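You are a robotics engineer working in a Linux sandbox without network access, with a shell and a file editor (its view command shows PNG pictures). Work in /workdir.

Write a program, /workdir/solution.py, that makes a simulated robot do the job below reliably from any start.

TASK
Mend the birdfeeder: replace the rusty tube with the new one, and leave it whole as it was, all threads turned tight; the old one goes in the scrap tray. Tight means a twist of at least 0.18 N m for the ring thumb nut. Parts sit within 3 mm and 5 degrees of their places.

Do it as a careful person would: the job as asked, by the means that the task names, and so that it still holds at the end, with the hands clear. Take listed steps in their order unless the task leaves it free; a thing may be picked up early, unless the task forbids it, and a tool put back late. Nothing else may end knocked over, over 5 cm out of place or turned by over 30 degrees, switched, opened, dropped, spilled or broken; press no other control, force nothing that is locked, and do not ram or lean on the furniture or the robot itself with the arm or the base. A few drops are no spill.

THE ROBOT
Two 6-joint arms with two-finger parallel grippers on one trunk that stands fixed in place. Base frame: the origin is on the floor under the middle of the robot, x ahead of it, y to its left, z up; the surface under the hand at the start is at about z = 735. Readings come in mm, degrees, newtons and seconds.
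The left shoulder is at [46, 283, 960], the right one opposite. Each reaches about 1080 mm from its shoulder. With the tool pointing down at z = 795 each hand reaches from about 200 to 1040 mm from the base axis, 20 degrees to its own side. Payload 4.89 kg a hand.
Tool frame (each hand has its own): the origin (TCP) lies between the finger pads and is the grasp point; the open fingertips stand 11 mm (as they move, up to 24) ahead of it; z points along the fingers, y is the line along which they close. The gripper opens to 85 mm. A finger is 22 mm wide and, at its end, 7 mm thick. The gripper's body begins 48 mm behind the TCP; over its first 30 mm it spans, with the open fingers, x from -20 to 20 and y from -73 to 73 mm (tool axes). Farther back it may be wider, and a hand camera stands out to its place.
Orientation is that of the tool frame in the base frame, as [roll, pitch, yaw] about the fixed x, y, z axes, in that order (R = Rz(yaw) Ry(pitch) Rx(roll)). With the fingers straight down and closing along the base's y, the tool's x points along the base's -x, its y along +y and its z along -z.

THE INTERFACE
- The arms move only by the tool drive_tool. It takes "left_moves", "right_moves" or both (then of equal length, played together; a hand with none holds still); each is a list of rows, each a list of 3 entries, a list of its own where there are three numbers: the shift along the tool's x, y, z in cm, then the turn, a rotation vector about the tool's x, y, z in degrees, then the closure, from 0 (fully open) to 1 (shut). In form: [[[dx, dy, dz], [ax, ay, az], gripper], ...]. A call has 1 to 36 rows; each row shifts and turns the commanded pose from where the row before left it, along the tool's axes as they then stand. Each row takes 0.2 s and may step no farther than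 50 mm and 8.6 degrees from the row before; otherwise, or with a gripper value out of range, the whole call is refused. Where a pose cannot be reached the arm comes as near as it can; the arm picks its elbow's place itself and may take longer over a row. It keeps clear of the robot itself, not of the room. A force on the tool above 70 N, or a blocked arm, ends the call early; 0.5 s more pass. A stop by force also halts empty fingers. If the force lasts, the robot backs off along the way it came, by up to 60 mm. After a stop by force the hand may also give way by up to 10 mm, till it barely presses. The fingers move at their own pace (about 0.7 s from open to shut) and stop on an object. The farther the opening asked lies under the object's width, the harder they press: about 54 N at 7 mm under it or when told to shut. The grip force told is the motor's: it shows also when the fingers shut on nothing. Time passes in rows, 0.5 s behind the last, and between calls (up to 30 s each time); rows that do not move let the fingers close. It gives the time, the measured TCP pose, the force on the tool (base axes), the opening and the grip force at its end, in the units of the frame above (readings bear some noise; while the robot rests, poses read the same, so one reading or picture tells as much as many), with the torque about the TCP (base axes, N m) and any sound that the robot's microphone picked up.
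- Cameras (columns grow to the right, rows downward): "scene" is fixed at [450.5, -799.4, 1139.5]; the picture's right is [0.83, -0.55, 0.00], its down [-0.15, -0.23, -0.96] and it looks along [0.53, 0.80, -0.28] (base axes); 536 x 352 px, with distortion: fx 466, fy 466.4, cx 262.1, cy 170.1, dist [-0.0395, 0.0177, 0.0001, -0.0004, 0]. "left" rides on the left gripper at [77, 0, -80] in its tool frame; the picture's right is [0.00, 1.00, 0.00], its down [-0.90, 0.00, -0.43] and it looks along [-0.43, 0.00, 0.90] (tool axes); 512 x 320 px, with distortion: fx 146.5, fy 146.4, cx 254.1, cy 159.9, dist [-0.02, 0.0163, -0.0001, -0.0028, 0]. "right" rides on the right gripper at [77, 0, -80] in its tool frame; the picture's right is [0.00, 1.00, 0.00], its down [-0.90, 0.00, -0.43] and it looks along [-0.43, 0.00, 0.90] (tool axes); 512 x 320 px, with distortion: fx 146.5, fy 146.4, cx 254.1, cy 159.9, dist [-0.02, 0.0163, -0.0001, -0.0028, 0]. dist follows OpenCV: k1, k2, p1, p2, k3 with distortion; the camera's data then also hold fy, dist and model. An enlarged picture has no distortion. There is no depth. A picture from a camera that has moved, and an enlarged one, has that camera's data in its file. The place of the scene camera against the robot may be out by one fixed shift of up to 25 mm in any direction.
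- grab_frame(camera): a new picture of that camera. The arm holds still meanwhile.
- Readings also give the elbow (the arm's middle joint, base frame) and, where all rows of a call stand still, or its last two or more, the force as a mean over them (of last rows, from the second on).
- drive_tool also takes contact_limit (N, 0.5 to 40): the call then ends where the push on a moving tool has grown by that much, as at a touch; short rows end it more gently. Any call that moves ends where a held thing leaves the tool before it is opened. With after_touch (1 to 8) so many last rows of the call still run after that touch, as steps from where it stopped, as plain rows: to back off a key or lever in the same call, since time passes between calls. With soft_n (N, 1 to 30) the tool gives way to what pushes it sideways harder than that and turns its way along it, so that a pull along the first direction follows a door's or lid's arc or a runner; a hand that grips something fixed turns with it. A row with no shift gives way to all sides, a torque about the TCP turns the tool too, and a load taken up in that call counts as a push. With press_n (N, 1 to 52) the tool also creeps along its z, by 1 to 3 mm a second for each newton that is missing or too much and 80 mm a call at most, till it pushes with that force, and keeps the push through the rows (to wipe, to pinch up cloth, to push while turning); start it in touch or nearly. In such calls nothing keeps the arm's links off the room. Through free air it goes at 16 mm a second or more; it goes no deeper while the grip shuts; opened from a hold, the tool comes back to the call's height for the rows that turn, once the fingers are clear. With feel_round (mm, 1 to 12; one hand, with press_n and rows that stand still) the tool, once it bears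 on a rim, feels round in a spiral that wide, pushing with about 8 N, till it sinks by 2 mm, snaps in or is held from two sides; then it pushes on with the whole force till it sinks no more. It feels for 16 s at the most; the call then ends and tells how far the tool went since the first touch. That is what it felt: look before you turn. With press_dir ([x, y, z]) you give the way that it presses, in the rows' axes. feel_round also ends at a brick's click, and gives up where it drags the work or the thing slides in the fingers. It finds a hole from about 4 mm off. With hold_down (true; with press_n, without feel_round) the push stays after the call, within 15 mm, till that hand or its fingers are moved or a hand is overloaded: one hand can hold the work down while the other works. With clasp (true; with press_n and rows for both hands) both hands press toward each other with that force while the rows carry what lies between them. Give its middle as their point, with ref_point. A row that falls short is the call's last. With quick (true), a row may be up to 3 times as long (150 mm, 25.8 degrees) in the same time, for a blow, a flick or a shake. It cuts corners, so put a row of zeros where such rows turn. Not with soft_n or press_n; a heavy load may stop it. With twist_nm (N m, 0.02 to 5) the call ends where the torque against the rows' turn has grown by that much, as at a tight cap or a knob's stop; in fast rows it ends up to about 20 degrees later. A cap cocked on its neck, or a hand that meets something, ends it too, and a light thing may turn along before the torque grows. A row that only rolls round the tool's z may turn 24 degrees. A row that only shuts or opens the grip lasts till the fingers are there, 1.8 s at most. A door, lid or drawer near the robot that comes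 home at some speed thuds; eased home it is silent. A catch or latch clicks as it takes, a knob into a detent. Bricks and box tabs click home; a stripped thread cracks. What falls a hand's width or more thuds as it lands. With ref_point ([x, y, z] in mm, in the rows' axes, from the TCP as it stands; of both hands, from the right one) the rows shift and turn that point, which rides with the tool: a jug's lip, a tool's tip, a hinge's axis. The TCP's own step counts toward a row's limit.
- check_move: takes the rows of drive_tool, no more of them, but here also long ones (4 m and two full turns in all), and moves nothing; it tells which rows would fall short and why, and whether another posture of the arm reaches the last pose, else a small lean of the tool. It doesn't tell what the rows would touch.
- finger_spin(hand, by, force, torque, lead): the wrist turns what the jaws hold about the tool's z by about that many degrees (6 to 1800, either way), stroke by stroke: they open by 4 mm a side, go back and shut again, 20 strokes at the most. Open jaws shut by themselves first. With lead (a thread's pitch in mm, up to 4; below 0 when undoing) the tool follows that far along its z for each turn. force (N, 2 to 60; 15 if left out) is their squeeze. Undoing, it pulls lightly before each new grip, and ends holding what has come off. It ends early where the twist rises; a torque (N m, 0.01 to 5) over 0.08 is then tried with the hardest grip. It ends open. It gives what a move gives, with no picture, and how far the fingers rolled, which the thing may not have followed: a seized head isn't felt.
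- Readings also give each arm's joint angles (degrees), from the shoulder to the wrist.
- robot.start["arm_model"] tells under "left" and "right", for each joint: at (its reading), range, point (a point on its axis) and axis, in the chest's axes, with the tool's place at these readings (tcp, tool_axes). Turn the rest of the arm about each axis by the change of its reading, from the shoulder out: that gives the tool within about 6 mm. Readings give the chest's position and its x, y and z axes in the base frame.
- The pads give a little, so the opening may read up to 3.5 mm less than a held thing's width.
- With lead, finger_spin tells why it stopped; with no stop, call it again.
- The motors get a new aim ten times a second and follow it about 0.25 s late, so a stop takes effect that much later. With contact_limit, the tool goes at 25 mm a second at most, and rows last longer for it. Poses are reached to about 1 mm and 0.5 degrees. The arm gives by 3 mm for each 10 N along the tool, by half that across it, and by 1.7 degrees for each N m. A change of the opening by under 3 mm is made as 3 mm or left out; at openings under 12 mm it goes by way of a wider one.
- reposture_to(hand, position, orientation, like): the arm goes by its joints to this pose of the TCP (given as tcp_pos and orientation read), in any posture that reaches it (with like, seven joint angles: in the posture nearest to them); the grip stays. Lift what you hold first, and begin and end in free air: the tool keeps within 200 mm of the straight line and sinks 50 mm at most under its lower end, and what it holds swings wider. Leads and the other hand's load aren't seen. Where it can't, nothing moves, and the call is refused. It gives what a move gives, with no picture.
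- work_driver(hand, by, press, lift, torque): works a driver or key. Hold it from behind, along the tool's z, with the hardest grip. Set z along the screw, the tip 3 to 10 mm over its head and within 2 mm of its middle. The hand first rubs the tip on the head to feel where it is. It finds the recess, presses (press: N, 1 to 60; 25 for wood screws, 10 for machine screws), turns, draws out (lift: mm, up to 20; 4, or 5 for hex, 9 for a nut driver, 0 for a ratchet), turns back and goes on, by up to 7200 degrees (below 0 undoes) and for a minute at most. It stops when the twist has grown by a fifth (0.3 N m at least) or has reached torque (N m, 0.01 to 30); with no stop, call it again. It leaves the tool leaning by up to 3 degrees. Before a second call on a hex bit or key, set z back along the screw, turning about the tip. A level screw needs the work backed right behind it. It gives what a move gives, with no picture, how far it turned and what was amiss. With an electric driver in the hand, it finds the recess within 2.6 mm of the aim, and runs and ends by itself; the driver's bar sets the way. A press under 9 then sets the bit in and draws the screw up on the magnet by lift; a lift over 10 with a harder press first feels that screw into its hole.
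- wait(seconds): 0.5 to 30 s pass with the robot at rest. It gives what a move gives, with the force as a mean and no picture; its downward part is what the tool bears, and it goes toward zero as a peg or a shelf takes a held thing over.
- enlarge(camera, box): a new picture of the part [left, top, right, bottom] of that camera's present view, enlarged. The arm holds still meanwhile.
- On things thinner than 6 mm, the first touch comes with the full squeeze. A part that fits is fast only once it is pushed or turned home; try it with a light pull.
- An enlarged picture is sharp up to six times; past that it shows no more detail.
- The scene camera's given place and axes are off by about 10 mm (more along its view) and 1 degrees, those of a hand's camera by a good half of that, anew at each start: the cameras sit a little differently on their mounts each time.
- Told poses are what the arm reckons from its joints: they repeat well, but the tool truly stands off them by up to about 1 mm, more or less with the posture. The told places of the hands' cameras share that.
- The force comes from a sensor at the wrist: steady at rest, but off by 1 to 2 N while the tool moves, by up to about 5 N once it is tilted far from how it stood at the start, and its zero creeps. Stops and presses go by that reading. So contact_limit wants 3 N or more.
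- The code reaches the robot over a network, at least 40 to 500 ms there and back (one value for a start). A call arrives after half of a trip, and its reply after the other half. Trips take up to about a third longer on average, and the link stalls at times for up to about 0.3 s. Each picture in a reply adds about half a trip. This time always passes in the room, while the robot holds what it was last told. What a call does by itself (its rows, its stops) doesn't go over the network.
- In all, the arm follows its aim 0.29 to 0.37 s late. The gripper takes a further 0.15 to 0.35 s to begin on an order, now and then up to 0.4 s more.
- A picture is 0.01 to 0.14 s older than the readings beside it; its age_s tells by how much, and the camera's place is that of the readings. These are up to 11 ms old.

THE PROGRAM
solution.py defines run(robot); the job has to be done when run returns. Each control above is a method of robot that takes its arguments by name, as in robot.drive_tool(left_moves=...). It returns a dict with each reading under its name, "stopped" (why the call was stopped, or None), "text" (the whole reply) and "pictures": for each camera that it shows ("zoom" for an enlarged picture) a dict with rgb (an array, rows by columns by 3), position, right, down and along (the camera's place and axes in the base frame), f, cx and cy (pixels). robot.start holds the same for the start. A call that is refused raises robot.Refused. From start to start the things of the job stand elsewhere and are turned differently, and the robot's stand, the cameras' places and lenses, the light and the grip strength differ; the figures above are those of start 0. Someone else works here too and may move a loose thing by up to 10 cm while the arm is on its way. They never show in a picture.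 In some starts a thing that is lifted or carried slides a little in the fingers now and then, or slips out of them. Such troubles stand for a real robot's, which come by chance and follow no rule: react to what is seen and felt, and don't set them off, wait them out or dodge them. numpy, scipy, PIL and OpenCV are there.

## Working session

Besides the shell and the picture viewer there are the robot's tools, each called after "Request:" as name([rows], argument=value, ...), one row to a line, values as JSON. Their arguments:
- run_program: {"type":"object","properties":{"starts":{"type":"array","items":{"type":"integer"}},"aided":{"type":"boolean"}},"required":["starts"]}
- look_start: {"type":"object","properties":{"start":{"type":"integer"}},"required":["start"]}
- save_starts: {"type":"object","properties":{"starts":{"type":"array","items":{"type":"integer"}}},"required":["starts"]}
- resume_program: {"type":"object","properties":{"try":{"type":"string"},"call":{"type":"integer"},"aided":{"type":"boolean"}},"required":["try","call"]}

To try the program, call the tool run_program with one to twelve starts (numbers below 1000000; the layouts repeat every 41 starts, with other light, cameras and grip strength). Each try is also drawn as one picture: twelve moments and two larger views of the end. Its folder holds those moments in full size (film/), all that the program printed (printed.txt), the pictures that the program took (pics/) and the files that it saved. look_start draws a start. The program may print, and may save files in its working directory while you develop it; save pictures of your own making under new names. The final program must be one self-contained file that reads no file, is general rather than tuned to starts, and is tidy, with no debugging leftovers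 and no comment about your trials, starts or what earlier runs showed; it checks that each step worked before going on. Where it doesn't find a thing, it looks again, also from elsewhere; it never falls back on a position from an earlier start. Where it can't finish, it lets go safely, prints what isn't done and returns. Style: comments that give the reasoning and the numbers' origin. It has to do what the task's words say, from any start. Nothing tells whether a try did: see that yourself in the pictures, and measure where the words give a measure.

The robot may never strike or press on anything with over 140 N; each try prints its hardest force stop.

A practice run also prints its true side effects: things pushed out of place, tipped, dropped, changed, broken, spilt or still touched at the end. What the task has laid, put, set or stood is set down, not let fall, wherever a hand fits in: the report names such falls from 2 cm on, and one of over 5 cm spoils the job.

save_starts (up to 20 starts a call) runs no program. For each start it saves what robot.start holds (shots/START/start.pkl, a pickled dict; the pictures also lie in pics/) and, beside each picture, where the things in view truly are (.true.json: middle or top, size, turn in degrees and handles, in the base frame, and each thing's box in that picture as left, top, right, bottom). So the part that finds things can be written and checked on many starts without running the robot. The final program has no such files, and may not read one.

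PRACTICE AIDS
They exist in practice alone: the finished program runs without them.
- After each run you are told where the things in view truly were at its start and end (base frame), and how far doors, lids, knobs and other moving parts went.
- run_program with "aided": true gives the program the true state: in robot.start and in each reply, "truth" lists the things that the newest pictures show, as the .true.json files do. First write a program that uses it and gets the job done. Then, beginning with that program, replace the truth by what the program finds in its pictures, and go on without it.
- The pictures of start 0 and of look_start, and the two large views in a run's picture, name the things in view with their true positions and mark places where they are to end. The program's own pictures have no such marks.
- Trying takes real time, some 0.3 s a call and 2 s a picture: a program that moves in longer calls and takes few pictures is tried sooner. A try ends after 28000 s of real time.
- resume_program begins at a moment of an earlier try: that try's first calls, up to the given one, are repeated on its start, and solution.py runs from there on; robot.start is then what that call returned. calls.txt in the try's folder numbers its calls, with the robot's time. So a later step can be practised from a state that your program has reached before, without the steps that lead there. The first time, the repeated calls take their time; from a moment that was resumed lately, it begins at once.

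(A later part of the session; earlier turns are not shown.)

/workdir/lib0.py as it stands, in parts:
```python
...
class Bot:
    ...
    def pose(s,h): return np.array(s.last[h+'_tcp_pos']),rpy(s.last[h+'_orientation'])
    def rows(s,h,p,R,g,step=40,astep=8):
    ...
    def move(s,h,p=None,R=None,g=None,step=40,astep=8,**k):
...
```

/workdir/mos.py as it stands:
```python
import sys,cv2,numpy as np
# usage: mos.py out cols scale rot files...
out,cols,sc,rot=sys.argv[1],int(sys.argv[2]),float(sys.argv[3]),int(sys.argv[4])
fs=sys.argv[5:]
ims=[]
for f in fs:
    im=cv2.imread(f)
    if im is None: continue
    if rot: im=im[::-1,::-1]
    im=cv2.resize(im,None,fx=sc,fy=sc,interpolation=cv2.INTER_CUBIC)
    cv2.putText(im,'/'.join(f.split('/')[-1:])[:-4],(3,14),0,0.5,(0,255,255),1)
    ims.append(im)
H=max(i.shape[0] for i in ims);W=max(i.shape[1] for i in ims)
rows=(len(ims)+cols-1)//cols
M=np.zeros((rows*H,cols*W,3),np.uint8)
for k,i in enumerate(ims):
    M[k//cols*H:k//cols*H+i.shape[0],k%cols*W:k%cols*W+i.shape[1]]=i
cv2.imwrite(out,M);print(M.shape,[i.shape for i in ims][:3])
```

View /workdir/v/a.png

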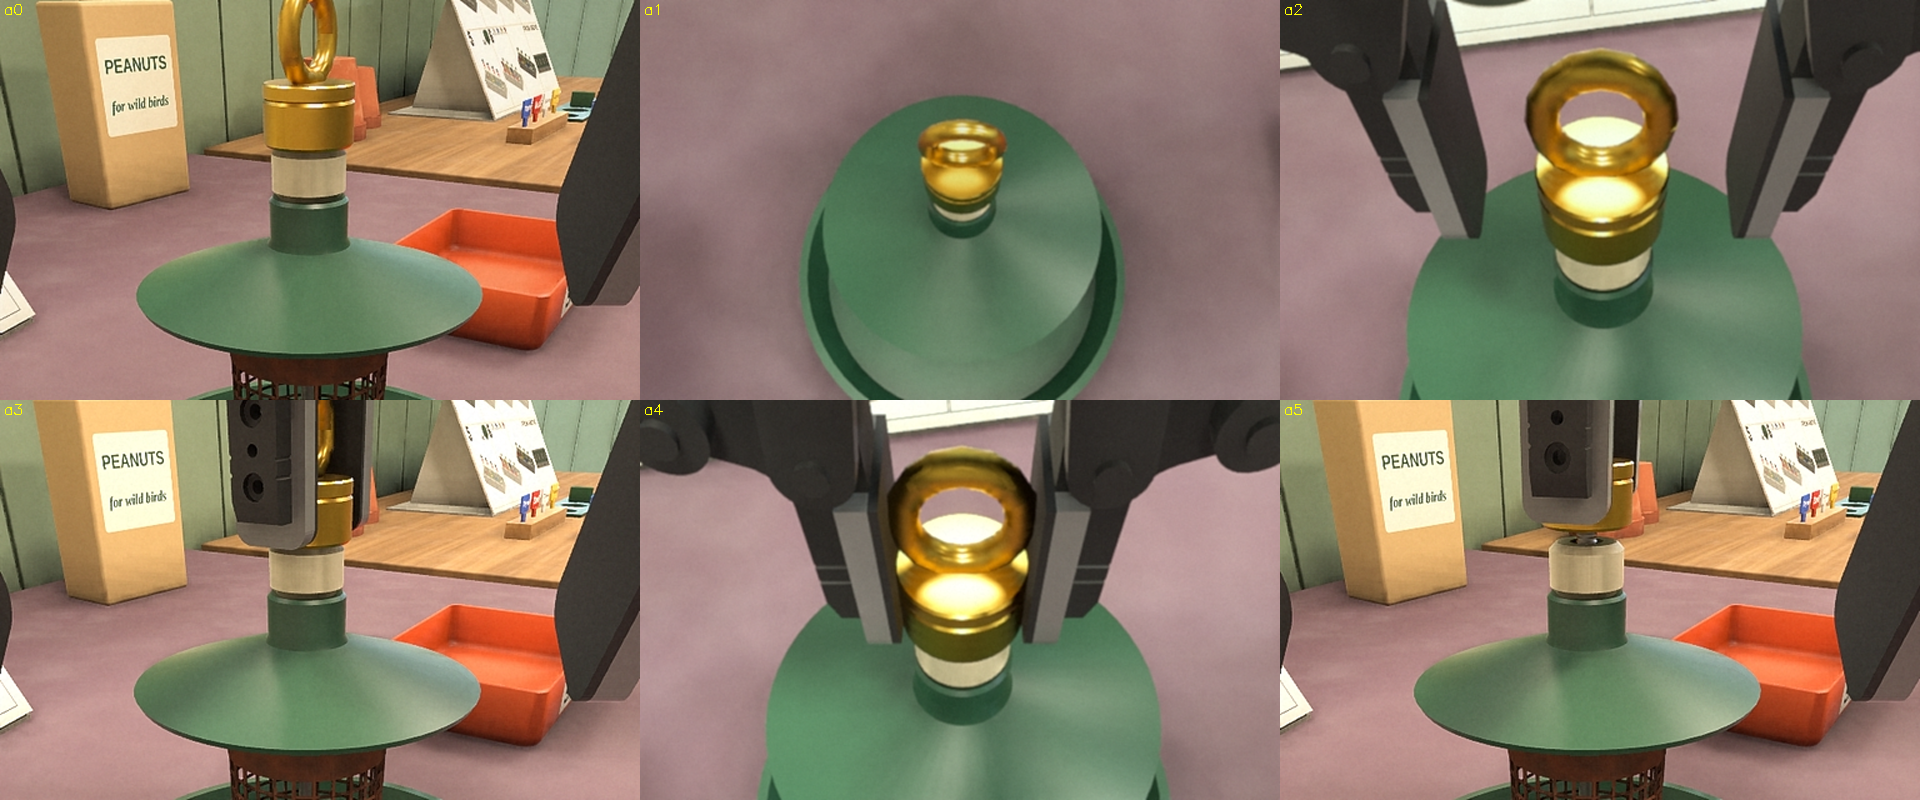

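```bash
cd /workdir; cat > lib1.py <<'E'
import numpy as np, cv2, math, pickle
from scipy.spatial.transform import Rotation as Rot
def rpy(o): return Rot.from_euler('xyz',o,degrees=True).as_matrix()
DOWN=np.diag([-1.,1,-1])
def Rz(a): return Rot.from_euler('z',a,degrees=True).as_matrix()
def Ry(a): return Rot.from_euler('y',a,degrees=True).as_matrix()
def Rx(a): return Rot.from_euler('x',a,degrees=True).as_matrix()
def project(c,P):
    P=np.atleast_2d(P)-np.array(c['position'])
    x=P@np.array(c['right']);y=P@np.array(c['down']);z=P@np.array(c['along'])
    x=x/z;y=y/z
    if c.get('dist') is not None:
        k1,k2,p1,p2,k3=c['dist'];r2=x*x+y*y;g=1+k1*r2+k2*r2*r2+k3*r2**3
        x,y=x*g+2*p1*x*y+p2*(r2+2*x*x),y*g+p1*(r2+2*y*y)+2*p2*x*y
    return np.stack([c['f']*x+c['cx'],c.get('fy',c['f'])*y+c['cy']],-1)
def truth(rep,name):
    for t in rep.get('truth') or []:
        if t['name']==name: return t
def short(rep,h):
    print('   ',[l for l in rep['text'].split('\n') if not any(k in l for k in('joint','elbow','chest','left_' if h=='right' else 'right_'))])
E
cat lib0.py > solution.py; cat >> solution.py <<'E'
def run(robot):
    b=Bot(robot)
    F=np.array(truth(robot.start,'feeder roof')['centre']);F[2]=735
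    b.move('right',F+[-100,-50,260],DOWN)
    def d(rows,**k):
        p0,R0=b.pose('right')
        b.last=robot.drive_tool(right_moves=rows,**k)
        p,R=b.pose('right')
        print(rows[0][:2],len(rows),'->',np.round(p-p0,2),p,b.last['right_orientation'],b.last['right_wrist_force'],b.last['right_moment'],b.last['stopped'],b.last['time_s'])
    Z=[0,0,0]
    for i in range(3): d([[Z,Z,0]])
    for i in range(6): d([[[0.03,0,0],Z,0]])
    for i in range(6): d([[[-0.03,0,0],Z,0]])
    for i in range(6): d([[[0,0.03,0],Z,0]])
    for i in range(6): d([[[0,-0.03,0],Z,0]])
    for i in range(3):
        d([[[0,4,0],Z,0]]*2);d([[[0,-4,0],Z,0]]*2)
    for i in range(3):
        d([[[4,0,0],Z,0]]*2);d([[[-4,0,0],Z,0]]*2)
    for i in range(3):
        d([[[0,0,4],Z,0]]*2);d([[[0,0,-4],Z,0]]*2)
    d([[Z,[0,0,24],0]]*5);d([[Z,[0,0,-24],0]]*10);d([[Z,[0,0,24],0]]*5)
    for g in (0.1,0.2,0.3,0.4,0.5,0.6,0.7,0.75,0.8,0.9,1):
        b.last=robot.drive_tool(right_moves=[[Z,Z,g]]);print(g,b.last['right_width'],b.last['right_gripper_force'],b.last['time_s'])
    b.move('right',F+[-110,0,40],DOWN,g=1)
    d([[[0,0,0.5],Z,1]]*6,contact_limit=5)
    d([[Z,Z,1]]*3)
    d([[[0,0,-0.8],Z,1]])
    d([[[-0.3,0,0],Z,1]]*10,contact_limit=5)
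    for i in range(5):
        d([[[-0.1,0,0],Z,1]]+[[Z,Z,1]]*2)
        print(truth(robot.grab_frame(camera='scene'),'feeder roof'))
    d([[[2,0,0],Z,1]])
E
```

```text
(no output)
```

Request:
run_program(starts=[3], aided=true)

```text
start 3: the program ran to its end; ended at 90 s after 76 calls; force stops 0; side effects: none; picture: runs/006_start3/film.png
truly, at the start (base frame, mm): new tube middle [818.0, 398.0, 771.0], turned -45.0 degrees; feeder roof middle [750.0, 100.0, 844.0], turned -90.0 degrees; spacer bead middle [750.0, 100.0, 866.0], turned -90.0 degrees; ring thumb nut middle [750.0, 100.0, 893.0], turned -90.0 degrees; rusty tube middle [750.0, 100.0, 782.0], turned -90.0 degrees; scrap top [775.0, -190.0, 739.0], turned -90.0 degrees; scrap tray middle [775.0, -190.0, 752.0], turned -90.0 degrees
truly, at the end (base frame, mm): new tube middle [818.0, 398.0, 771.0], turned -45.0 degrees; feeder roof middle [751.0, 100.0, 844.0], turned -90.0 degrees; spacer bead middle [751.0, 100.0, 866.0], turned -90.0 degrees; ring thumb nut middle [751.0, 100.0, 893.0], turned -90.0 degrees; rusty tube middle [751.0, 100.0, 782.0], turned -90.0 degrees; scrap top [775.0, -190.0, 739.0], turned -90.0 degrees; birdfeeder dish middle [751.0, 100.0, 809.0], turned -90.0 degrees; scrap tray middle [775.0, -190.0, 752.0], turned -90.0 degrees; leaflet middle [1068.0, 224.0, 868.0], turned -80.0 degrees
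[640. 100. 775.] err [-1.   0.  -0.4] ang [ 0.2 -0.  -0.3] F [-0.5, 0.2, 0.0] M [-0.02, -0.08, 0.0] w 0.0 None t 75.2
[[0, 0, 0.5], [0, 0, 0]] 6 -> [  0.3  -0.1 -15.6] [639.3  99.9 759. ] [-179.9, 0.0, -179.7] [-0.3, 0.1, 0.8] [-0.02, -0.05, 0.01] stopped in row 6 (right hand): the force on the tool changed by as much as was asked; the commanded pose now lies on the row's line, as far along as the tool got 76.9
[[0, 0, 0], [0, 0, 0]] 3 -> [0. 0. 0.] [639.3  99.9 759. ] [-179.9, 0.0, -179.7] [-0.3, 0.1, 0.5] [0.0, -0.04, 0.02] None 78.3
[[0, 0, -0.8], [0, 0, 0]] 1 -> [-0.3 -0.1  7.4] [639.   99.8 766.4] [-179.8, 0.0, -179.7] [-0.8, -0.6, 0.2] [0.09, -0.1, 0.0] None 79.2
[[-0.3, 0, 0], [0, 0, 0]] 10 -> [19.1  0.3 -0.2] [658.1 100.1 766.2] [-179.8, 0.0, -179.7] [-0.6, 0.0, -0.1] [0.01, -0.09, 0.0] stopped in row 9 (right hand): the force on the tool changed by as much as was asked; the commanded pose now lies on the row's line, as far along as the tool got 81.6
[[-0.1, 0, 0], [0, 0, 0]] 3 -> [ 0.6 -0.2  0.3] [658.7  99.9 766.5] [-179.9, 0.0, -179.7] [-1.7, -0.1, 0.6] [0.04, -0.14, 0.01] None 83.0
{'name': 'feeder roof', 'centre': [751.0, 100.0, 844.0], 'size': [110.0, 110.0, 29.0], 'yaw': -90.0, 'tilt': 0, 'foot_top_z': [830.0, 859.0]}
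[[-0.1, 0, 0], [0, 0, 0]] 3 -> [0.1 0.  0. ] [658.8  99.9 766.5] [-179.8, -0.1, -179.7] [-4.0, -0.2, 0.7] [0.02, -0.1, 0.0] None 84.5
{'name': 'feeder roof', 'centre': [751.0, 100.0, 844.0], 'size': [110.0, 110.0, 29.0], 'yaw': -90.0, 'tilt': 0, 'foot_top_z': [830.0, 859.0]}
[[-0.1, 0, 0], [0, 0, 0]] 3 -> [0.  0.  0.1] [658.8  99.9 766.6] [-179.8, -0.2, -179.7] [-6.5, -0.4, 1.6] [-0.01, -0.04, 0.0] None 86.0
{'name': 'feeder roof', 'centre': [751.0, 100.0, 844.0], 'size': [110.0, 110.0, 29.0], 'yaw': -90.0, 'tilt': 0, 'foot_top_z': [830.0, 859.0]}
[[-0.1, 0, 0], [0, 0, 0]] 3 -> [0. 0. 0.] [658.8  99.9 766.6] [-179.8, -0.2, -179.6] [-9.2, -0.7, 1.8] [-0.01, -0.01, 0.0] None 87.5
{'name': 'feeder roof', 'centre': [751.0, 100.0, 844.0], 'size': [110.0, 110.0, 29.0], 'yaw': -90.0, 'tilt': 0, 'foot_top_z': [830.0, 859.0]}
[[-0.1, 0, 0], [0, 0, 0]] 3 -> [0.3 0.2 0. ] [659.1 100.1 766.6] [-179.8, -0.3, -179.7] [-12.7, -3.0, 2.5] [-0.08, -0.03, -0.03] None 89.0
{'name': 'feeder roof', 'centre': [751.0, 100.0, 844.0], 'size': [110.0, 110.0, 29.0], 'yaw': -90.0, 'tilt': 0, 'foot_top_z': [830.0, 859.0]}
[[2, 0, 0], [0, 0, 0]] 1 -> [-16.2  -0.5  -0.1] [642.9  99.6 766.5] [-179.9, 0.0, -179.7] [-0.6, 0.3, 0.5] [-0.03, -0.08, 0.0] None 90.1
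```

```bash
cd /workdir; cat $(ls -d runs/* | tail -1)/printed.txt
```

```text
right to [650.  50. 995.] err [-0.2  0.2 -1. ] ang [ 0.1  0.1 -0. ] F [-0.1, -0.2, 0.3] M [0.05, -0.02, 0.01] w 85.3 None t 2.3
[[0, 0, 0], [0, 0, 0]] 1 -> [0.3 0.  0.8] [650.1  50.2 994.8] [180.0, 0.0, 180.0] [-0.2, 0.0, 0.4] [0.0, -0.03, 0.02] None 3.3
[[0, 0, 0], [0, 0, 0]] 1 -> [ 0.   0.  -0.1] [650.1  50.2 994.7] [180.0, 0.0, 180.0] [-0.3, -0.2, 0.4] [0.03, -0.05, 0.03] None 4.2
[[0, 0, 0], [0, 0, 0]] 1 -> [0. 0. 0.] [650.1  50.2 994.7] [180.0, 0.0, 180.0] [-0.4, 0.0, 0.6] [0.01, -0.07, 0.02] None 5.2
[[0.03, 0, 0], [0, 0, 0]] 1 -> [0. 0. 0.] [650.1  50.2 994.7] [180.0, 0.0, 180.0] [-0.3, -0.2, 0.3] [0.03, -0.05, 0.02] None 6.2
[[0.03, 0, 0], [0, 0, 0]] 1 -> [0. 0. 0.] [650.1  50.2 994.7] [180.0, 0.0, 180.0] [-0.4, -0.2, 0.5] [0.04, -0.07, 0.02] None 7.1
[[0.03, 0, 0], [0, 0, 0]] 1 -> [-0.9  0.2  0.1] [649.2  50.4 994.8] [180.0, 0.0, 180.0] [-0.4, 0.1, 0.4] [-0.02, -0.04, 0.02] None 8.1
[[0.03, 0, 0], [0, 0, 0]] 1 -> [ 0.2 -0.1 -0.2] [649.4  50.3 994.6] [180.0, 0.0, 180.0] [-0.5, -0.1, 0.3] [0.01, -0.08, 0.01] None 9.1
[[0.03, 0, 0], [0, 0, 0]] 1 -> [0. 0. 0.] [649.4  50.3 994.6] [180.0, 0.0, 180.0] [0.1, -0.2, 0.5] [0.03, 0.01, 0.02] None 10.0
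[[0.03, 0, 0], [0, 0, 0]] 1 -> [-1.   0.   0.1] [648.4  50.3 994.7] [180.0, 0.0, 180.0] [-0.4, -0.4, 0.1] [0.05, -0.06, 0.01] None 11.0
[[-0.03, 0, 0], [0, 0, 0]] 1 -> [0. 0. 0.] [648.4  50.3 994.7] [180.0, 0.0, 180.0] [0.0, 0.0, 0.0] [0.0, -0.01, 0.01] None 11.9
[[-0.03, 0, 0], [0, 0, 0]] 1 -> [ 0.9 -0.2 -0.2] [649.3  50.1 994.5] [180.0, 0.0, 180.0] [-0.6, -0.1, 0.1] [0.01, -0.09, 0.0] None 12.9
[[-0.03, 0, 0], [0, 0, 0]] 1 -> [0.  0.1 0.1] [649.3  50.2 994.6] [180.0, 0.0, 180.0] [-0.6, 0.0, 0.5] [0.0, -0.08, 0.0] None 13.8
[[-0.03, 0, 0], [0, 0, 0]] 1 -> [ 0.  -0.1  0. ] [649.3  50.1 994.6] [180.0, 0.0, 180.0] [-0.5, 0.0, 0.3] [0.01, -0.06, 0.0] None 14.8
[[-0.03, 0, 0], [0, 0, 0]] 1 -> [ 0.8  0.  -0.1] [650.1  50.1 994.5] [180.0, 0.0, 180.0] [0.2, -0.3, 0.6] [0.04, 0.04, 0.01] None 15.8
[[-0.03, 0, 0], [0, 0, 0]] 1 -> [0.1 0.  0. ] [650.2  50.1 994.5] [180.0, 0.0, 180.0] [0.1, -0.3, 0.4] [0.04, 0.02, 0.01] None 16.7
[[0, 0.03, 0], [0, 0, 0]] 1 -> [0. 0. 0.] [650.2  50.1 994.5] [180.0, 0.0, 180.0] [-0.1, 0.0, 0.4] [-0.01, -0.01, 0.02] None 17.7
[[0, 0.03, 0], [0, 0, 0]] 1 -> [0. 0. 0.] [650.2  50.1 994.5] [180.0, 0.0, 180.0] [-0.5, -0.4, 0.5] [0.05, -0.07, 0.02] None 18.7
[[0, 0.03, 0], [0, 0, 0]] 1 -> [0.1 1.  0.2] [650.3  51.1 994.7] [180.0, 0.0, 180.0] [-0.5, -0.5, 0.1] [0.07, -0.06, 0.01] None 19.6
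[[0, 0.03, 0], [0, 0, 0]] 1 -> [ 0.1 -0.1  0. ] [650.4  51.  994.7] [180.0, 0.0, 180.0] [-0.3, -0.6, 0.1] [0.08, -0.04, 0.0] None 20.6
[[0, 0.03, 0], [0, 0, 0]] 1 -> [0. 0. 0.] [650.4  51.  994.7] [180.0, 0.0, 180.0] [-0.1, -0.7, 0.3] [0.1, -0.01, 0.01] None 21.5
[[0, 0.03, 0], [0, 0, 0]] 1 -> [ 0.2  0.9 -0.1] [650.6  51.9 994.6] [180.0, 0.0, 180.0] [-0.3, -0.6, 0.5] [0.09, -0.05, 0.0] None 22.5
[[0, -0.03, 0], [0, 0, 0]] 1 -> [0. 0. 0.] [650.6  51.9 994.6] [180.0, 0.0, 180.0] [0.0, -0.5, 0.4] [0.08, -0.01, 0.0] None 23.4
[[0, -0.03, 0], [0, 0, 0]] 1 -> [-0.2 -1.1  0. ] [650.4  50.8 994.6] [180.0, 0.0, 180.0] [-0.2, -0.5, 0.7] [0.08, -0.04, 0.0] None 24.4
[[0, -0.03, 0], [0, 0, 0]] 1 -> [-0.1  0.1  0. ] [650.3  50.9 994.6] [180.0, 0.0, 180.0] [0.0, -0.5, 0.5] [0.08, -0.01, 0.0] None 25.4
[[0, -0.03, 0], [0, 0, 0]] 1 -> [0. 0. 0.] [650.3  50.9 994.6] [180.0, 0.0, 180.0] [-0.2, -0.3, 0.4] [0.05, -0.03, 0.0] None 26.3
[[0, -0.03, 0], [0, 0, 0]] 1 -> [ 0.1 -1.1  0.2] [650.4  49.8 994.8] [180.0, 0.0, 180.0] [-0.1, 0.2, 0.5] [-0.03, -0.02, 0.0] None 27.3
[[0, -0.03, 0], [0, 0, 0]] 1 -> [0.  0.1 0. ] [650.4  49.9 994.8] [180.0, 0.0, 180.0] [-0.2, -0.3, 0.7] [0.05, -0.02, 0.0] None 28.2
[[0, 4, 0], [0, 0, 0]] 2 -> [ 0.  80.1  0.2] [650.4 130.  995. ] [-179.9, 0.0, 180.0] [0.2, 0.3, 0.0] [-0.03, 0.03, 0.01] None 29.4
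[[0, -4, 0], [0, 0, 0]] 2 -> [  0.  -80.   -0.3] [650.4  50.  994.7] [180.0, 0.0, 180.0] [-0.4, 0.3, 0.4] [-0.04, -0.06, 0.0] None 31.4
[[0, 4, 0], [0, 0, 0]] 2 -> [ 0.1 79.2  0.2] [650.5 129.2 994.9] [180.0, 0.0, 180.0] [-0.7, 0.3, 0.7] [-0.04, -0.09, 0.0] None 33.5
[[0, -4, 0], [0, 0, 0]] 2 -> [ -0.6 -80.3  -0.6] [649.9  48.9 994.3] [179.9, 0.0, 180.0] [-0.2, 0.8, 0.0] [-0.11, -0.02, 0.0] None 34.8
[[0, 4, 0], [0, 0, 0]] 2 -> [ 0.6 80.4  0.6] [650.5 129.3 994.9] [-179.9, 0.0, 180.0] [-0.3, -0.5, 0.2] [0.07, -0.03, 0.0] None 36.0
[[0, -4, 0], [0, 0, 0]] 2 -> [ -0.3 -80.   -0.5] [650.2  49.3 994.4] [179.9, 0.0, 180.0] [-0.5, 0.4, 0.5] [-0.06, -0.06, 0.01] None 37.3
[[4, 0, 0], [0, 0, 0]] 2 -> [-79.8   0.    0.9] [570.4  49.3 995.3] [180.0, 0.1, 180.0] [0.1, -0.3, 0.3] [0.06, 0.01, -0.01] None 38.6
[[-4, 0, 0], [0, 0, 0]] 2 -> [79.3  1.2 -0.5] [649.7  50.5 994.8] [180.0, 0.0, 180.0] [-0.2, -0.2, 0.5] [0.02, -0.02, 0.01] None 40.7
[[4, 0, 0], [0, 0, 0]] 2 -> [-79.9  -0.6   0.5] [569.8  49.9 995.3] [180.0, 0.1, 180.0] [0.0, 0.1, 0.1] [0.0, 0.0, 0.0] None 41.8
[[-4, 0, 0], [0, 0, 0]] 2 -> [80.6  0.2 -0.3] [650.4  50.1 995. ] [180.0, -0.1, 180.0] [-0.5, 0.0, 0.5] [0.01, -0.07, 0.0] None 43.0
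[[4, 0, 0], [0, 0, 0]] 2 -> [-80.4  -0.3   0. ] [570.   49.8 995. ] [180.0, 0.1, 180.0] [-0.5, 0.3, 0.4] [-0.04, -0.06, 0.0] None 44.1
[[-4, 0, 0], [0, 0, 0]] 2 -> [79.7  0.4 -0.2] [649.7  50.2 994.8] [180.0, -0.2, -180.0] [-0.1, -0.3, 0.8] [0.04, -0.01, 0.0] None 45.3
[[0, 0, 4], [0, 0, 0]] 2 -> [  0.4   0.  -80.3] [650.1  50.2 914.5] [-180.0, 0.0, 180.0] [-0.3, 0.1, 0.8] [-0.02, -0.03, 0.02] None 46.5
[[0, 0, -4], [0, 0, 0]] 2 -> [-0.2  0.2 80.6] [649.9  50.4 995.1] [-180.0, 0.0, 180.0] [-0.3, 0.0, 0.0] [0.01, -0.04, -0.01] None 47.6
[[0, 0, 4], [0, 0, 0]] 2 -> [ -0.4   0.4 -80.2] [649.5  50.8 914.9] [-180.0, 0.0, 180.0] [-0.1, -0.2, 0.2] [0.02, -0.01, 0.02] None 48.8
[[0, 0, -4], [0, 0, 0]] 2 -> [ 0.8 -0.4 79.5] [650.3  50.4 994.4] [-180.0, 0.0, 180.0] [-0.6, 0.1, -0.2] [-0.01, -0.07, 0.0] None 50.0
[[0, 0, 4], [0, 0, 0]] 2 -> [ -0.7  -0.5 -79.6] [649.6  49.9 914.8] [-180.0, 0.0, 180.0] [-0.3, 0.0, 0.9] [-0.01, -0.05, 0.01] None 51.1
[[0, 0, -4], [0, 0, 0]] 2 -> [ 0.3  0.3 79.8] [649.9  50.2 994.6] [-180.0, 0.0, 180.0] [-0.2, 0.1, 0.0] [-0.01, -0.03, -0.01] None 52.3
[[0, 0, 0], [0, 0, 24]] 5 -> [ 0.  -0.1  0.1] [649.9  50.1 994.7] [-179.9, 0.0, 60.0] [-0.5, -0.1, -0.4] [0.01, -0.06, 0.0] None 54.1
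[[0, 0, 0], [0, 0, -24]] 10 -> [-0.1 -0.1  0.2] [649.8  50.  994.9] [179.9, 0.2, -59.8] [-0.7, -0.2, 0.1] [0.03, -0.09, -0.01] None 56.8
[[0, 0, 0], [0, 0, 24]] 5 -> [0.  0.  0.1] [649.8  50.  995. ] [-180.0, 0.2, 179.9] [-0.3, 0.1, 0.4] [-0.01, -0.04, -0.01] None 58.6
0.1 76.5 0.2 59.8
0.2 68.3 0.1 60.9
0.3 59.2 0.0 62.3
0.4 51.3 0.1 63.7
0.5 42.5 0.0 65.0
0.6 34.3 0.0 66.4
0.7 25.2 0.0 67.7
0.75 21.1 0.0 69.4
0.8 17.3 0.1 70.5
0.9 8.5 0.3 71.9
1 0.0 33.7 73.2
right to [640. 100. 775.] err [-1.   0.  -0.4] ang [ 0.2 -0.  -0.3] F [-0.5, 0.2, 0.0] M [-0.02, -0.08, 0.0] w 0.0 None t 75.2
[[0, 0, 0.5], [0, 0, 0]] 6 -> [  0.3  -0.1 -15.6] [639.3  99.9 759. ] [-179.9, 0.0, -179.7] [-0.3, 0.1, 0.8] [-0.02, -0.05, 0.01] stopped in row 6 (right hand): the force on the tool changed by as much as was asked; the commanded pose now lies on the row's line, as far along as the tool got 76.9
[[0, 0, 0], [0, 0, 0]] 3 -> [0. 0. 0.] [639.3  99.9 759. ] [-179.9, 0.0, -179.7] [-0.3, 0.1, 0.5] [0.0, -0.04, 0.02] None 78.3
[[0, 0, -0.8], [0, 0, 0]] 1 -> [-0.3 -0.1  7.4] [639.   99.8 766.4] [-179.8, 0.0, -179.7] [-0.8, -0.6, 0.2] [0.09, -0.1, 0.0] None 79.2
[[-0.3, 0, 0], [0, 0, 0]] 10 -> [19.1  0.3 -0.2] [658.1 100.1 766.2] [-179.8, 0.0, -179.7] [-0.6, 0.0, -0.1] [0.01, -0.09, 0.0] stopped in row 9 (right hand): the force on the tool changed by as much as was asked; the commanded pose now lies on the row's line, as far along as the tool got 81.6
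[[-0.1, 0, 0], [0, 0, 0]] 3 -> [ 0.6 -0.2  0.3] [658.7  99.9 766.5] [-179.9, 0.0, -179.7] [-1.7, -0.1, 0.6] [0.04, -0.14, 0.01] None 83.0
{'name': 'feeder roof', 'centre': [751.0, 100.0, 844.0], 'size': [110.0, 110.0, 29.0], 'yaw': -90.0, 'tilt': 0, 'foot_top_z': [830.0, 859.0]}
[[-0.1, 0, 0], [0, 0, 0]] 3 -> [0.1 0.  0. ] [658.8  99.9 766.5] [-179.8, -0.1, -179.7] [-4.0, -0.2, 0.7] [0.02, -0.1, 0.0] None 84.5
{'name': 'feeder roof', 'centre': [751.0, 100.0, 844.0], 'size': [110.0, 110.0, 29.0], 'yaw': -90.0, 'tilt': 0, 'foot_top_z': [830.0, 859.0]}
[[-0.1, 0, 0], [0, 0, 0]] 3 -> [0.  0.  0.1] [658.8  99.9 766.6] [-179.8, -0.2, -179.7] [-6.5, -0.4, 1.6] [-0.01, -0.04, 0.0] None 86.0
{'name': 'feeder roof', 'centre': [751.0, 100.0, 844.0], 'size': [110.0, 110.0, 29.0], 'yaw': -90.0, 'tilt': 0, 'foot_top_z': [830.0, 859.0]}
[[-0.1, 0, 0], [0, 0, 0]] 3 -> [0. 0. 0.] [658.8  99.9 766.6] [-179.8, -0.2, -179.6] [-9.2, -0.7, 1.8] [-0.01, -0.01, 0.0] None 87.5
{'name': 'feeder roof', 'centre': [751.0, 100.0, 844.0], 'size': [110.0, 110.0, 29.0], 'yaw': -90.0, 'tilt': 0, 'foot_top_z': [830.0, 859.0]}
[[-0.1, 0, 0], [0, 0, 0]] 3 -> [0.3 0.2 0. ] [659.1 100.1 766.6] [-179.8, -0.3, -179.7] [-12.7, -3.0, 2.5] [-0.08, -0.03, -0.03] None 89.0
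{'name': 'feeder roof', 'centre': [751.0, 100.0, 844.0], 'size': [110.0, 110.0, 29.0], 'yaw': -90.0, 'tilt': 0, 'foot_top_z': [830.0, 859.0]}
[[2, 0, 0], [0, 0, 0]] 1 -> [-16.2  -0.5  -0.1] [642.9  99.6 766.5] [-179.9, 0.0, -179.7] [-0.6, 0.3, 0.5] [-0.03, -0.08, 0.0] None 90.1
```

```bash
cd /workdir; cat >> lib1.py <<'E'
Z3=[0.,0.,0.]
class Arm:
    def __init__(s,bot,h):
        s.b=bot;s.h=h;s.sync();s.g=0.0 if s.width>83 else 1.0
    def sync(s): s.cp,s.cR=s.p,s.R
    @property
    def p(s): return np.array(s.b.last[s.h+'_tcp_pos'],float)
    @property
    def R(s): return rpy(s.b.last[s.h+'_orientation'])
    @property
    def width(s): return s.b.last[s.h+'_width']
    @property
    def F(s): return np.array(s.b.last.get(s.h+'_mean force',s.b.last[s.h+'_wrist_force']))
    @property
    def M(s): return np.array(s.b.last[s.h+'_moment'])
    @property
    def j7(s): return s.b.last[s.h+'_joint angles'][6]
    def send(s,rows,tag='',**k):
        for i in range(0,len(rows),36):
            s.b.last=s.b.r.drive_tool(**{s.h+'_moves':rows[i:i+36]},**k)
            if s.b.last['stopped']: s.sync();break
            for d,a,g in rows[i:i+36]:
                s.cp=s.cp+s.cR@np.array(d)*10;s.cR=s.cR@Rot.from_rotvec(a,degrees=True).as_matrix()
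        if 'press_n' in k or 'soft_n' in k: s.sync()
        L=s.b.last
        print(f"{L['time_s']:6.1f} {s.h[0]} {tag:8s} p",s.p,'e',np.round(s.p-s.cp,1),'o',L[s.h+'_orientation'],'F',s.F,'M',s.M,'w',s.width,'gf',L[s.h+'_gripper_force'],'j7',s.j7,(L['stopped'] or '')[:90])
        ex=[l for l in L['text'].split('\n') if not any(k in l for k in('time_s','left_','right_','chest','joints allow','stopped'))]
        if ex: print('      ',ex)
        return L['stopped']
    def move(s,p=None,R=None,w=None,step=40,astep=8,still=0,tag='move',**k):
        p=s.cp if p is None else np.array(p,float);R=s.cR if R is None else R
        if w is not None: s.g=float(np.clip(1-w/85,0,1))
        rv=Rot.from_matrix(s.cR.T@R).as_rotvec(degrees=True)
        n=max(1,int(math.ceil(max(np.linalg.norm(p-s.cp)/step,np.linalg.norm(rv)/astep))))
        rows=[];Rc=s.cR
        for i in range(n):
            rows.append([list(map(float,Rc.T@(p-s.cp)/n/10)),list(map(float,rv/n)),s.g])
            Rc=Rc@Rot.from_rotvec(rv/n,degrees=True).as_matrix()
        return s.send(rows+[[Z3,Z3,s.g]]*still,tag,**k)
    def by(s,d,**k): return s.move(s.cp+np.array(d,float),**k)
    def grip(s,w):
        s.g=float(np.clip(1-w/85,0,1));return s.send([[Z3,Z3,s.g]],'grip')
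    def roll(s,a,dz=0,rate=24,**k):
        n=int(math.ceil(abs(a)/rate))
        return s.send([[[0,0,dz/n/10],[0,0,a/n],s.g]]*n,'roll',**k)
class Bot:
    def __init__(s,robot):
        s.r=robot;s.last=robot.start;s.L=Arm(s,'left');s.R=Arm(s,'right');s.n=0
    def zoom(s,cam,P,rad,name=None,c=None):
        rep=s.r.grab_frame(camera=cam);c=rep['pictures'][cam]
        u=project(c,P)[0];d=np.dot(np.array(P)-c['position'],c['along']);r=rad*c['f']/d
        H,W=c['rgb'].shape[:2]
        box=[max(0,u[0]-r*1.6),max(0,u[1]-r),min(W,u[0]+r*1.6),min(H,u[1]+r)]
        z=s.r.enlarge(camera=cam,box=[int(b) for b in box])
        z=z['pictures']['zoom']
        if name:
            cv2.imwrite(name+'.png',z['rgb'][...,::-1]);pickle.dump((z,c,{k:v for k,v in rep.items() if k!='pictures'}),open(name+'.pkl','wb'))
        return z
    def tr(s,cam='scene'):
        for t in s.r.grab_frame(camera=cam)['truth']:
            if t['name'] not in('scrap','leaflet','scrap tray'): print('      T',t['name'],t['centre'],t['size'],t['yaw'],t['tilt'],t['foot_top_z'])
E
cat lib1.py > solution.py; cat >> solution.py <<'E'
def run(robot):
    b=Bot(robot);L,R=b.L,b.R
    F=np.array(truth(robot.start,'feeder roof')['centre']);F[2]=735
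    A=np.array
    L.move(F+[-110,170,250],Rz(-60)@Ry(-30)@DOWN)
    L.move(F+[-60,110,150],Rz(-60)@Ry(-30)@DOWN)
    R.move(F+[0,0,260],DOWN)
    R.move(F+[0,0,164],DOWN,w=45)
    for k in range(7):
        R.roll(160-R.j7)
        R.grip(0)
        R.roll(-320,dz=-2*320/360)
        z=R.cp[2]
        st=R.by([0,0,4],step=1,contact_limit=4,tag='pull')
        b.zoom('left',F+[0,0,145],40,f'a{k}')
        if not st: break
        R.move([F[0],F[1],z])
        R.grip(40)
    b.tr('left')
    R.by([0,0,30])
    b.zoom('left',F+[0,0,165],45,'b0')
    b.zoom('left',F+[0,0,140],20,'b1')
    b.zoom('right',R.p,50,'b2')
    R.roll(28-R.j7)
    b.zoom('right',R.p,50,'b3')
    b.tr('left')
E
```

```text
(no output)
```

Request:
run_program(starts=[3], aided=true)

```text
start 3: the program ran to its end; ended at 74 s after 54 calls; force stops 0; side effects: nf nut is still touched; picture: runs/007_start3/film.png
truly, at the start (base frame, mm): new tube middle [818.0, 398.0, 771.0], turned -45.0 degrees; feeder roof middle [750.0, 100.0, 844.0], turned -90.0 degrees; spacer bead middle [750.0, 100.0, 866.0], turned -90.0 degrees; ring thumb nut middle [750.0, 100.0, 893.0], turned -90.0 degrees; rusty tube middle [750.0, 100.0, 782.0], turned -90.0 degrees; scrap top [775.0, -190.0, 739.0], turned -90.0 degrees; scrap tray middle [775.0, -190.0, 752.0], turned -90.0 degrees
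truly, at the end (base frame, mm): new tube middle [818.0, 398.0, 771.0], turned -45.0 degrees; feeder roof middle [750.0, 100.0, 844.0], turned -90.0 degrees; spacer bead middle [750.0, 100.0, 866.0], turned -90.0 degrees; ring thumb nut middle [750.0, 100.0, 935.0], turned -117.0 degrees; rusty tube middle [750.0, 100.0, 782.0], turned -90.0 degrees; scrap top [775.0, -190.0, 739.0], turned -90.0 degrees; birdfeeder dish middle [750.0, 100.0, 809.0], turned -90.0 degrees; scrap tray middle [775.0, -190.0, 752.0], turned -90.0 degrees; leaflet middle [1068.0, 224.0, 868.0], turned -80.0 degrees
F [-0.7 -0.1  0.4] M [ 0.02 -0.08 -0.04] w 25.8 gf 41.5 j7 -160.4 
  55.8 r pull     p [750.2 100.1 905.9] e [0. 0. 0.] o [-179.9, 0.1, 8.4] F [-1.3 -0.2 -1.2] M [-0.02 -0.07 -0.01] w 25.8 gf 41.8 j7 -160.4 stopped in row 4 (right hand): the force on the tool changed by as much as was asked; the 
  57.1 r move     p [750.2 100.2 905.9] e [ 0.2  0.2 -0.2] o [-179.9, 0.1, 8.4] F [-0.7  0.   0. ] M [-0.02 -0.06 -0.02] w 25.8 gf 42.0 j7 -160.3 
  58.5 r grip     p [750.2 100.2 906. ] e [ 0.2  0.2 -0.1] o [-179.9, 0.1, 8.4] F [-0.74 -0.14 -0.12] M [ 0.02 -0.13 -0.01] w 40.1 gf 0.1 j7 -160.3 
  62.0 r roll     p [749.8 100.2 906.4] e [-0.2  0.2  0.3] o [-180.0, 0.0, 47.7] F [-0.1 -0.1  0.2] M [ 0.   -0.03  0.  ] w 40.1 gf 0.0 j7 160.3 
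  63.4 r grip     p [749.9 100.  906.5] e [-0.1  0.   0.4] o [-180.0, 0.0, 47.8] F [-0.06 -0.34  0.06] M [-0.04 -0.08 -0.01] w 25.5 gf 42.1 j7 160.3 
  67.0 r roll     p [749.9  99.9 907.3] e [-0.1 -0.1 -0.6] o [179.9, 0.0, 8.0] F [-0.7 -0.1 -0.3] M [ 0.01 -0.12  0.  ] w 25.5 gf 41.8 j7 -159.9 
  68.5 r pull     p [749.3 100.2 911.5] e [-0.7  0.2 -0.4] o [179.9, 0.1, 8.0] F [-0.6  0.1 -0.9] M [-0.02 -0.08  0.  ] w 25.5 gf 41.8 j7 -159.8 
      T new tube [818.0, 398.0, 771.0] [54.0, 54.0, 72.0] -45.0 0 [735.0, 807.0]
      T feeder roof [750.0, 100.0, 844.0] [110.0, 110.0, 29.0] -90.0 0 [830.0, 859.0]
      T spacer bead [750.0, 100.0, 866.0] [21.0, 22.0, 14.0] -90.0 0 [859.0, 873.0]
      T ring thumb nut [750.0, 100.0, 905.0] [29.0, 26.0, 40.0] 71.0 0 [885.0, 925.0]
      T rusty tube [750.0, 100.0, 782.0] [54.0, 54.0, 72.0] -90.0 0 [746.0, 818.0]
      T birdfeeder dish [750.0, 100.0, 809.0] [158.0, 162.0, 148.0] -90.0 0 [735.0, 882.0]
  70.0 r move     p [749.4 100.  941.4] e [-0.6  0.  -0.5] o [179.9, 0.1, 8.0] F [-0.8 -0.3 -0.3] M [ 0.04 -0.11  0.  ] w 25.5 gf 41.4 j7 -159.8 
  73.3 r roll     p [749.6 100.  941.6] e [-0.4  0.  -0.3] o [-180.0, 0.1, -179.7] F [-0.3 -0.1 -0.7] M [ 0.02 -0.05  0.  ] w 25.5 gf 41.2 j7 27.8 
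      T new tube [818.0, 398.0, 771.0] [54.0, 54.0, 72.0] -45.0 0 [735.0, 807.0]
      T feeder roof [750.0, 100.0, 844.0] [110.0, 110.0, 29.0] -90.0 0 [830.0, 859.0]
      T spacer bead [750.0, 100.0, 866.0] [21.0, 22.0, 14.0] -90.0 0 [859.0, 873.0]
      T ring thumb nut [750.0, 100.0, 935.0] [29.0, 26.0, 40.0] -117.0 0 [915.0, 955.0]
      T rusty tube [750.0, 100.0, 782.0] [54.0, 54.0, 72.0] -90.0 0 [746.0, 818.0]
      T birdfeeder dish [750.0, 100.0, 809.0] [158.0, 162.0, 148.0] -90.0 0 [735.0, 882.0]
```

```bash
cd /workdir; R=$(ls -d runs/* | tail -1); head -24 $R/printed.txt; python3 mos.py v/a.png 3 1.2 1 $R/a?.png $R/b?.png
```

```text
   2.5 l move     p [639.9 269.7 985. ] e [-0.1 -0.3  0. ] o [-179.9, 29.8, 119.9] F [-0.1  1.  -1.5] M [-0.23 -0.07  0.  ] w 85.3 gf 0.0 j7 -67.2 
   4.1 l move     p [690.3 209.6 884.8] e [ 0.3 -0.4 -0.2] o [179.9, 29.9, 119.9] F [-1.1  0.8 -0.8] M [-0.18 -0.15  0.06] w 85.3 gf 0.1 j7 -59.5 
   7.0 r move     p [749.7 100.7 994.9] e [-0.3  0.7 -0.1] o [-179.9, -0.1, 180.0] F [-0.1  0.3  0. ] M [-0.02  0.    0.01] w 85.3 gf 0.0 j7 28.1 
   8.3 r move     p [750.1 100.4 899.1] e [0.1 0.4 0.1] o [180.0, -0.1, 180.0] F [-0.2  0.   0.4] M [-0.01 -0.04  0.01] w 45.2 gf 0.1 j7 28.1 
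  10.3 r roll     p [750.1 100.4 899. ] e [ 0.1  0.4 -0. ] o [-179.8, 0.0, 48.0] F [-0.5 -0.1  0.6] M [ 0.02 -0.07  0.  ] w 45.2 gf 0.1 j7 160.1 
  12.3 r grip     p [750.3 100.2 899.1] e [0.3 0.2 0.1] o [-179.9, 0.0, 48.0] F [-0.1  -0.59  0.76] M [ 0.05 -0.12 -0.01] w 25.5 gf 41.8 j7 160.1 
  16.0 r roll     p [750.2 100.2 900.8] e [0.2 0.2 0. ] o [-179.9, 0.0, 8.2] F [-0.5 -1.8  0.5] M [ 0.06  0.   -0.04] w 25.5 gf 42.0 j7 -160.2 
  17.7 r pull     p [750.2 100.2 900.8] e [0. 0. 0.] o [-179.9, 0.0, 8.1] F [-0.7 -0.6 -0.7] M [0.07 0.01 0.01] w 25.5 gf 41.6 j7 -160.1 stopped in row 4 (right hand): the force on the tool changed by as much as was asked; the 
  19.1 r move     p [750.2 100.1 900.8] e [0.2 0.1 0. ] o [-179.8, 0.1, 8.0] F [-0.3  0.   0. ] M [ 0.05  0.03 -0.04] w 25.5 gf 42.1 j7 -160.0 
  20.4 r grip     p [750.2 100.1 900.8] e [0.2 0.1 0. ] o [-179.8, 0.1, 8.0] F [-0.22 -0.18  0.36] M [ 0.03 -0.01 -0.01] w 40.1 gf 0.2 j7 -160.0 
  24.0 r roll     p [749.7 100.  901. ] e [-0.3  0.   0.2] o [-180.0, 0.1, 48.0] F [-0.4  0.1  0. ] M [-0.01 -0.06  0.  ] w 40.1 gf 0.0 j7 160.0 
  25.5 r grip     p [749.7 100.  901. ] e [-0.3  0.   0.2] o [-180.0, 0.1, 48.1] F [-0.15  0.07  0.19] M [-0.03 -0.03 -0.02] w 25.8 gf 41.2 j7 160.0 
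  29.1 r roll     p [749.8  99.9 902.9] e [-0.2 -0.1  0.3] o [-180.0, 0.1, 8.0] F [-0.7 -0.3  0.7] M [ 0.02 -0.06 -0.03] w 25.8 gf 41.6 j7 -159.9 
  30.6 r pull     p [749.8  99.9 902.9] e [0. 0. 0.] o [-180.0, 0.1, 8.0] F [-0.7 -0.2 -1.2] M [-0.01 -0.03  0.  ] w 25.8 gf 41.9 j7 -159.9 stopped in row 4 (right hand): the force on the tool changed by as much as was asked; the 
  31.9 r move     p [749.8  99.9 902.9] e [-0.2 -0.1  0.3] o [-180.0, 0.1, 8.0] F [-0.5 -0.2  0. ] M [ 0.04 -0.04  0.  ] w 25.8 gf 41.1 j7 -159.9 
  33.2 r grip     p [749.9  99.9 902.9] e [-0.1 -0.1  0.3] o [-180.0, 0.1, 8.0] F [-0.6   0.01  0.36] M [ 0.02 -0.04  0.01] w 40.1 gf 0.0 j7 -159.9 
  36.8 r roll     p [749.7 100.2 902.3] e [-0.3  0.2 -0.3] o [-179.9, 0.0, 48.2] F [-0.1 -0.1  0.9] M [ 0.03 -0.03  0.  ] w 40.1 gf 0.1 j7 159.9 
  38.1 r grip     p [750.  100.  902.5] e [ 0.   0.  -0.1] o [180.0, 0.0, 48.2] F [ 0.22 -0.55  0.87] M [-0.03 -0.11  0.  ] w 25.8 gf 41.8 j7 159.9 
  41.7 r roll     p [750.2 100.  904.4] e [ 0.2 -0.   0.1] o [-180.0, 0.0, 8.1] F [-0.3 -0.1  0.2] M [ 0.03 -0.04 -0.04] w 25.8 gf 42.3 j7 -160.1 
  43.1 r pull     p [750.2 100.  904.4] e [0. 0. 0.] o [-180.0, 0.0, 8.2] F [-0.1 -0.5 -1.6] M [0.05 0.08 0.01] w 25.8 gf 41.8 j7 -160.1 stopped in row 4 (right hand): the force on the tool changed by as much as was asked; the 
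  44.4 r move     p [750.2 100.  904.4] e [0.2 0.  0.1] o [-180.0, 0.0, 8.2] F [-0.1  0.  -0.5] M [0.   0.02 0.01] w 25.8 gf 41.7 j7 -160.1 
  45.8 r grip     p [750.2 100.  904.4] e [0.2 0.  0.1] o [-180.0, 0.0, 8.2] F [-0.09 -0.22 -0.24] M [0.06 0.   0.  ] w 40.1 gf 0.0 j7 -160.1 
  49.4 r roll     p [750.3  99.9 904.1] e [ 0.3 -0.1 -0.2] o [-179.8, 0.1, 48.0] F [-0.4  0.1  0.4] M [ 0.   -0.05  0.  ] w 40.1 gf 0.1 j7 160.0 
  50.7 r grip     p [750.2 100.  904.3] e [ 0.2  0.  -0. ] o [-179.8, 0.1, 48.0] F [-0.49  0.24  0.52] M [ 0.03 -0.07 -0.02] w 25.8 gf 41.7 j7 160.0 
(1152, 1842, 3) [(384, 614, 3), (384, 614, 3), (384, 614, 3)]
```

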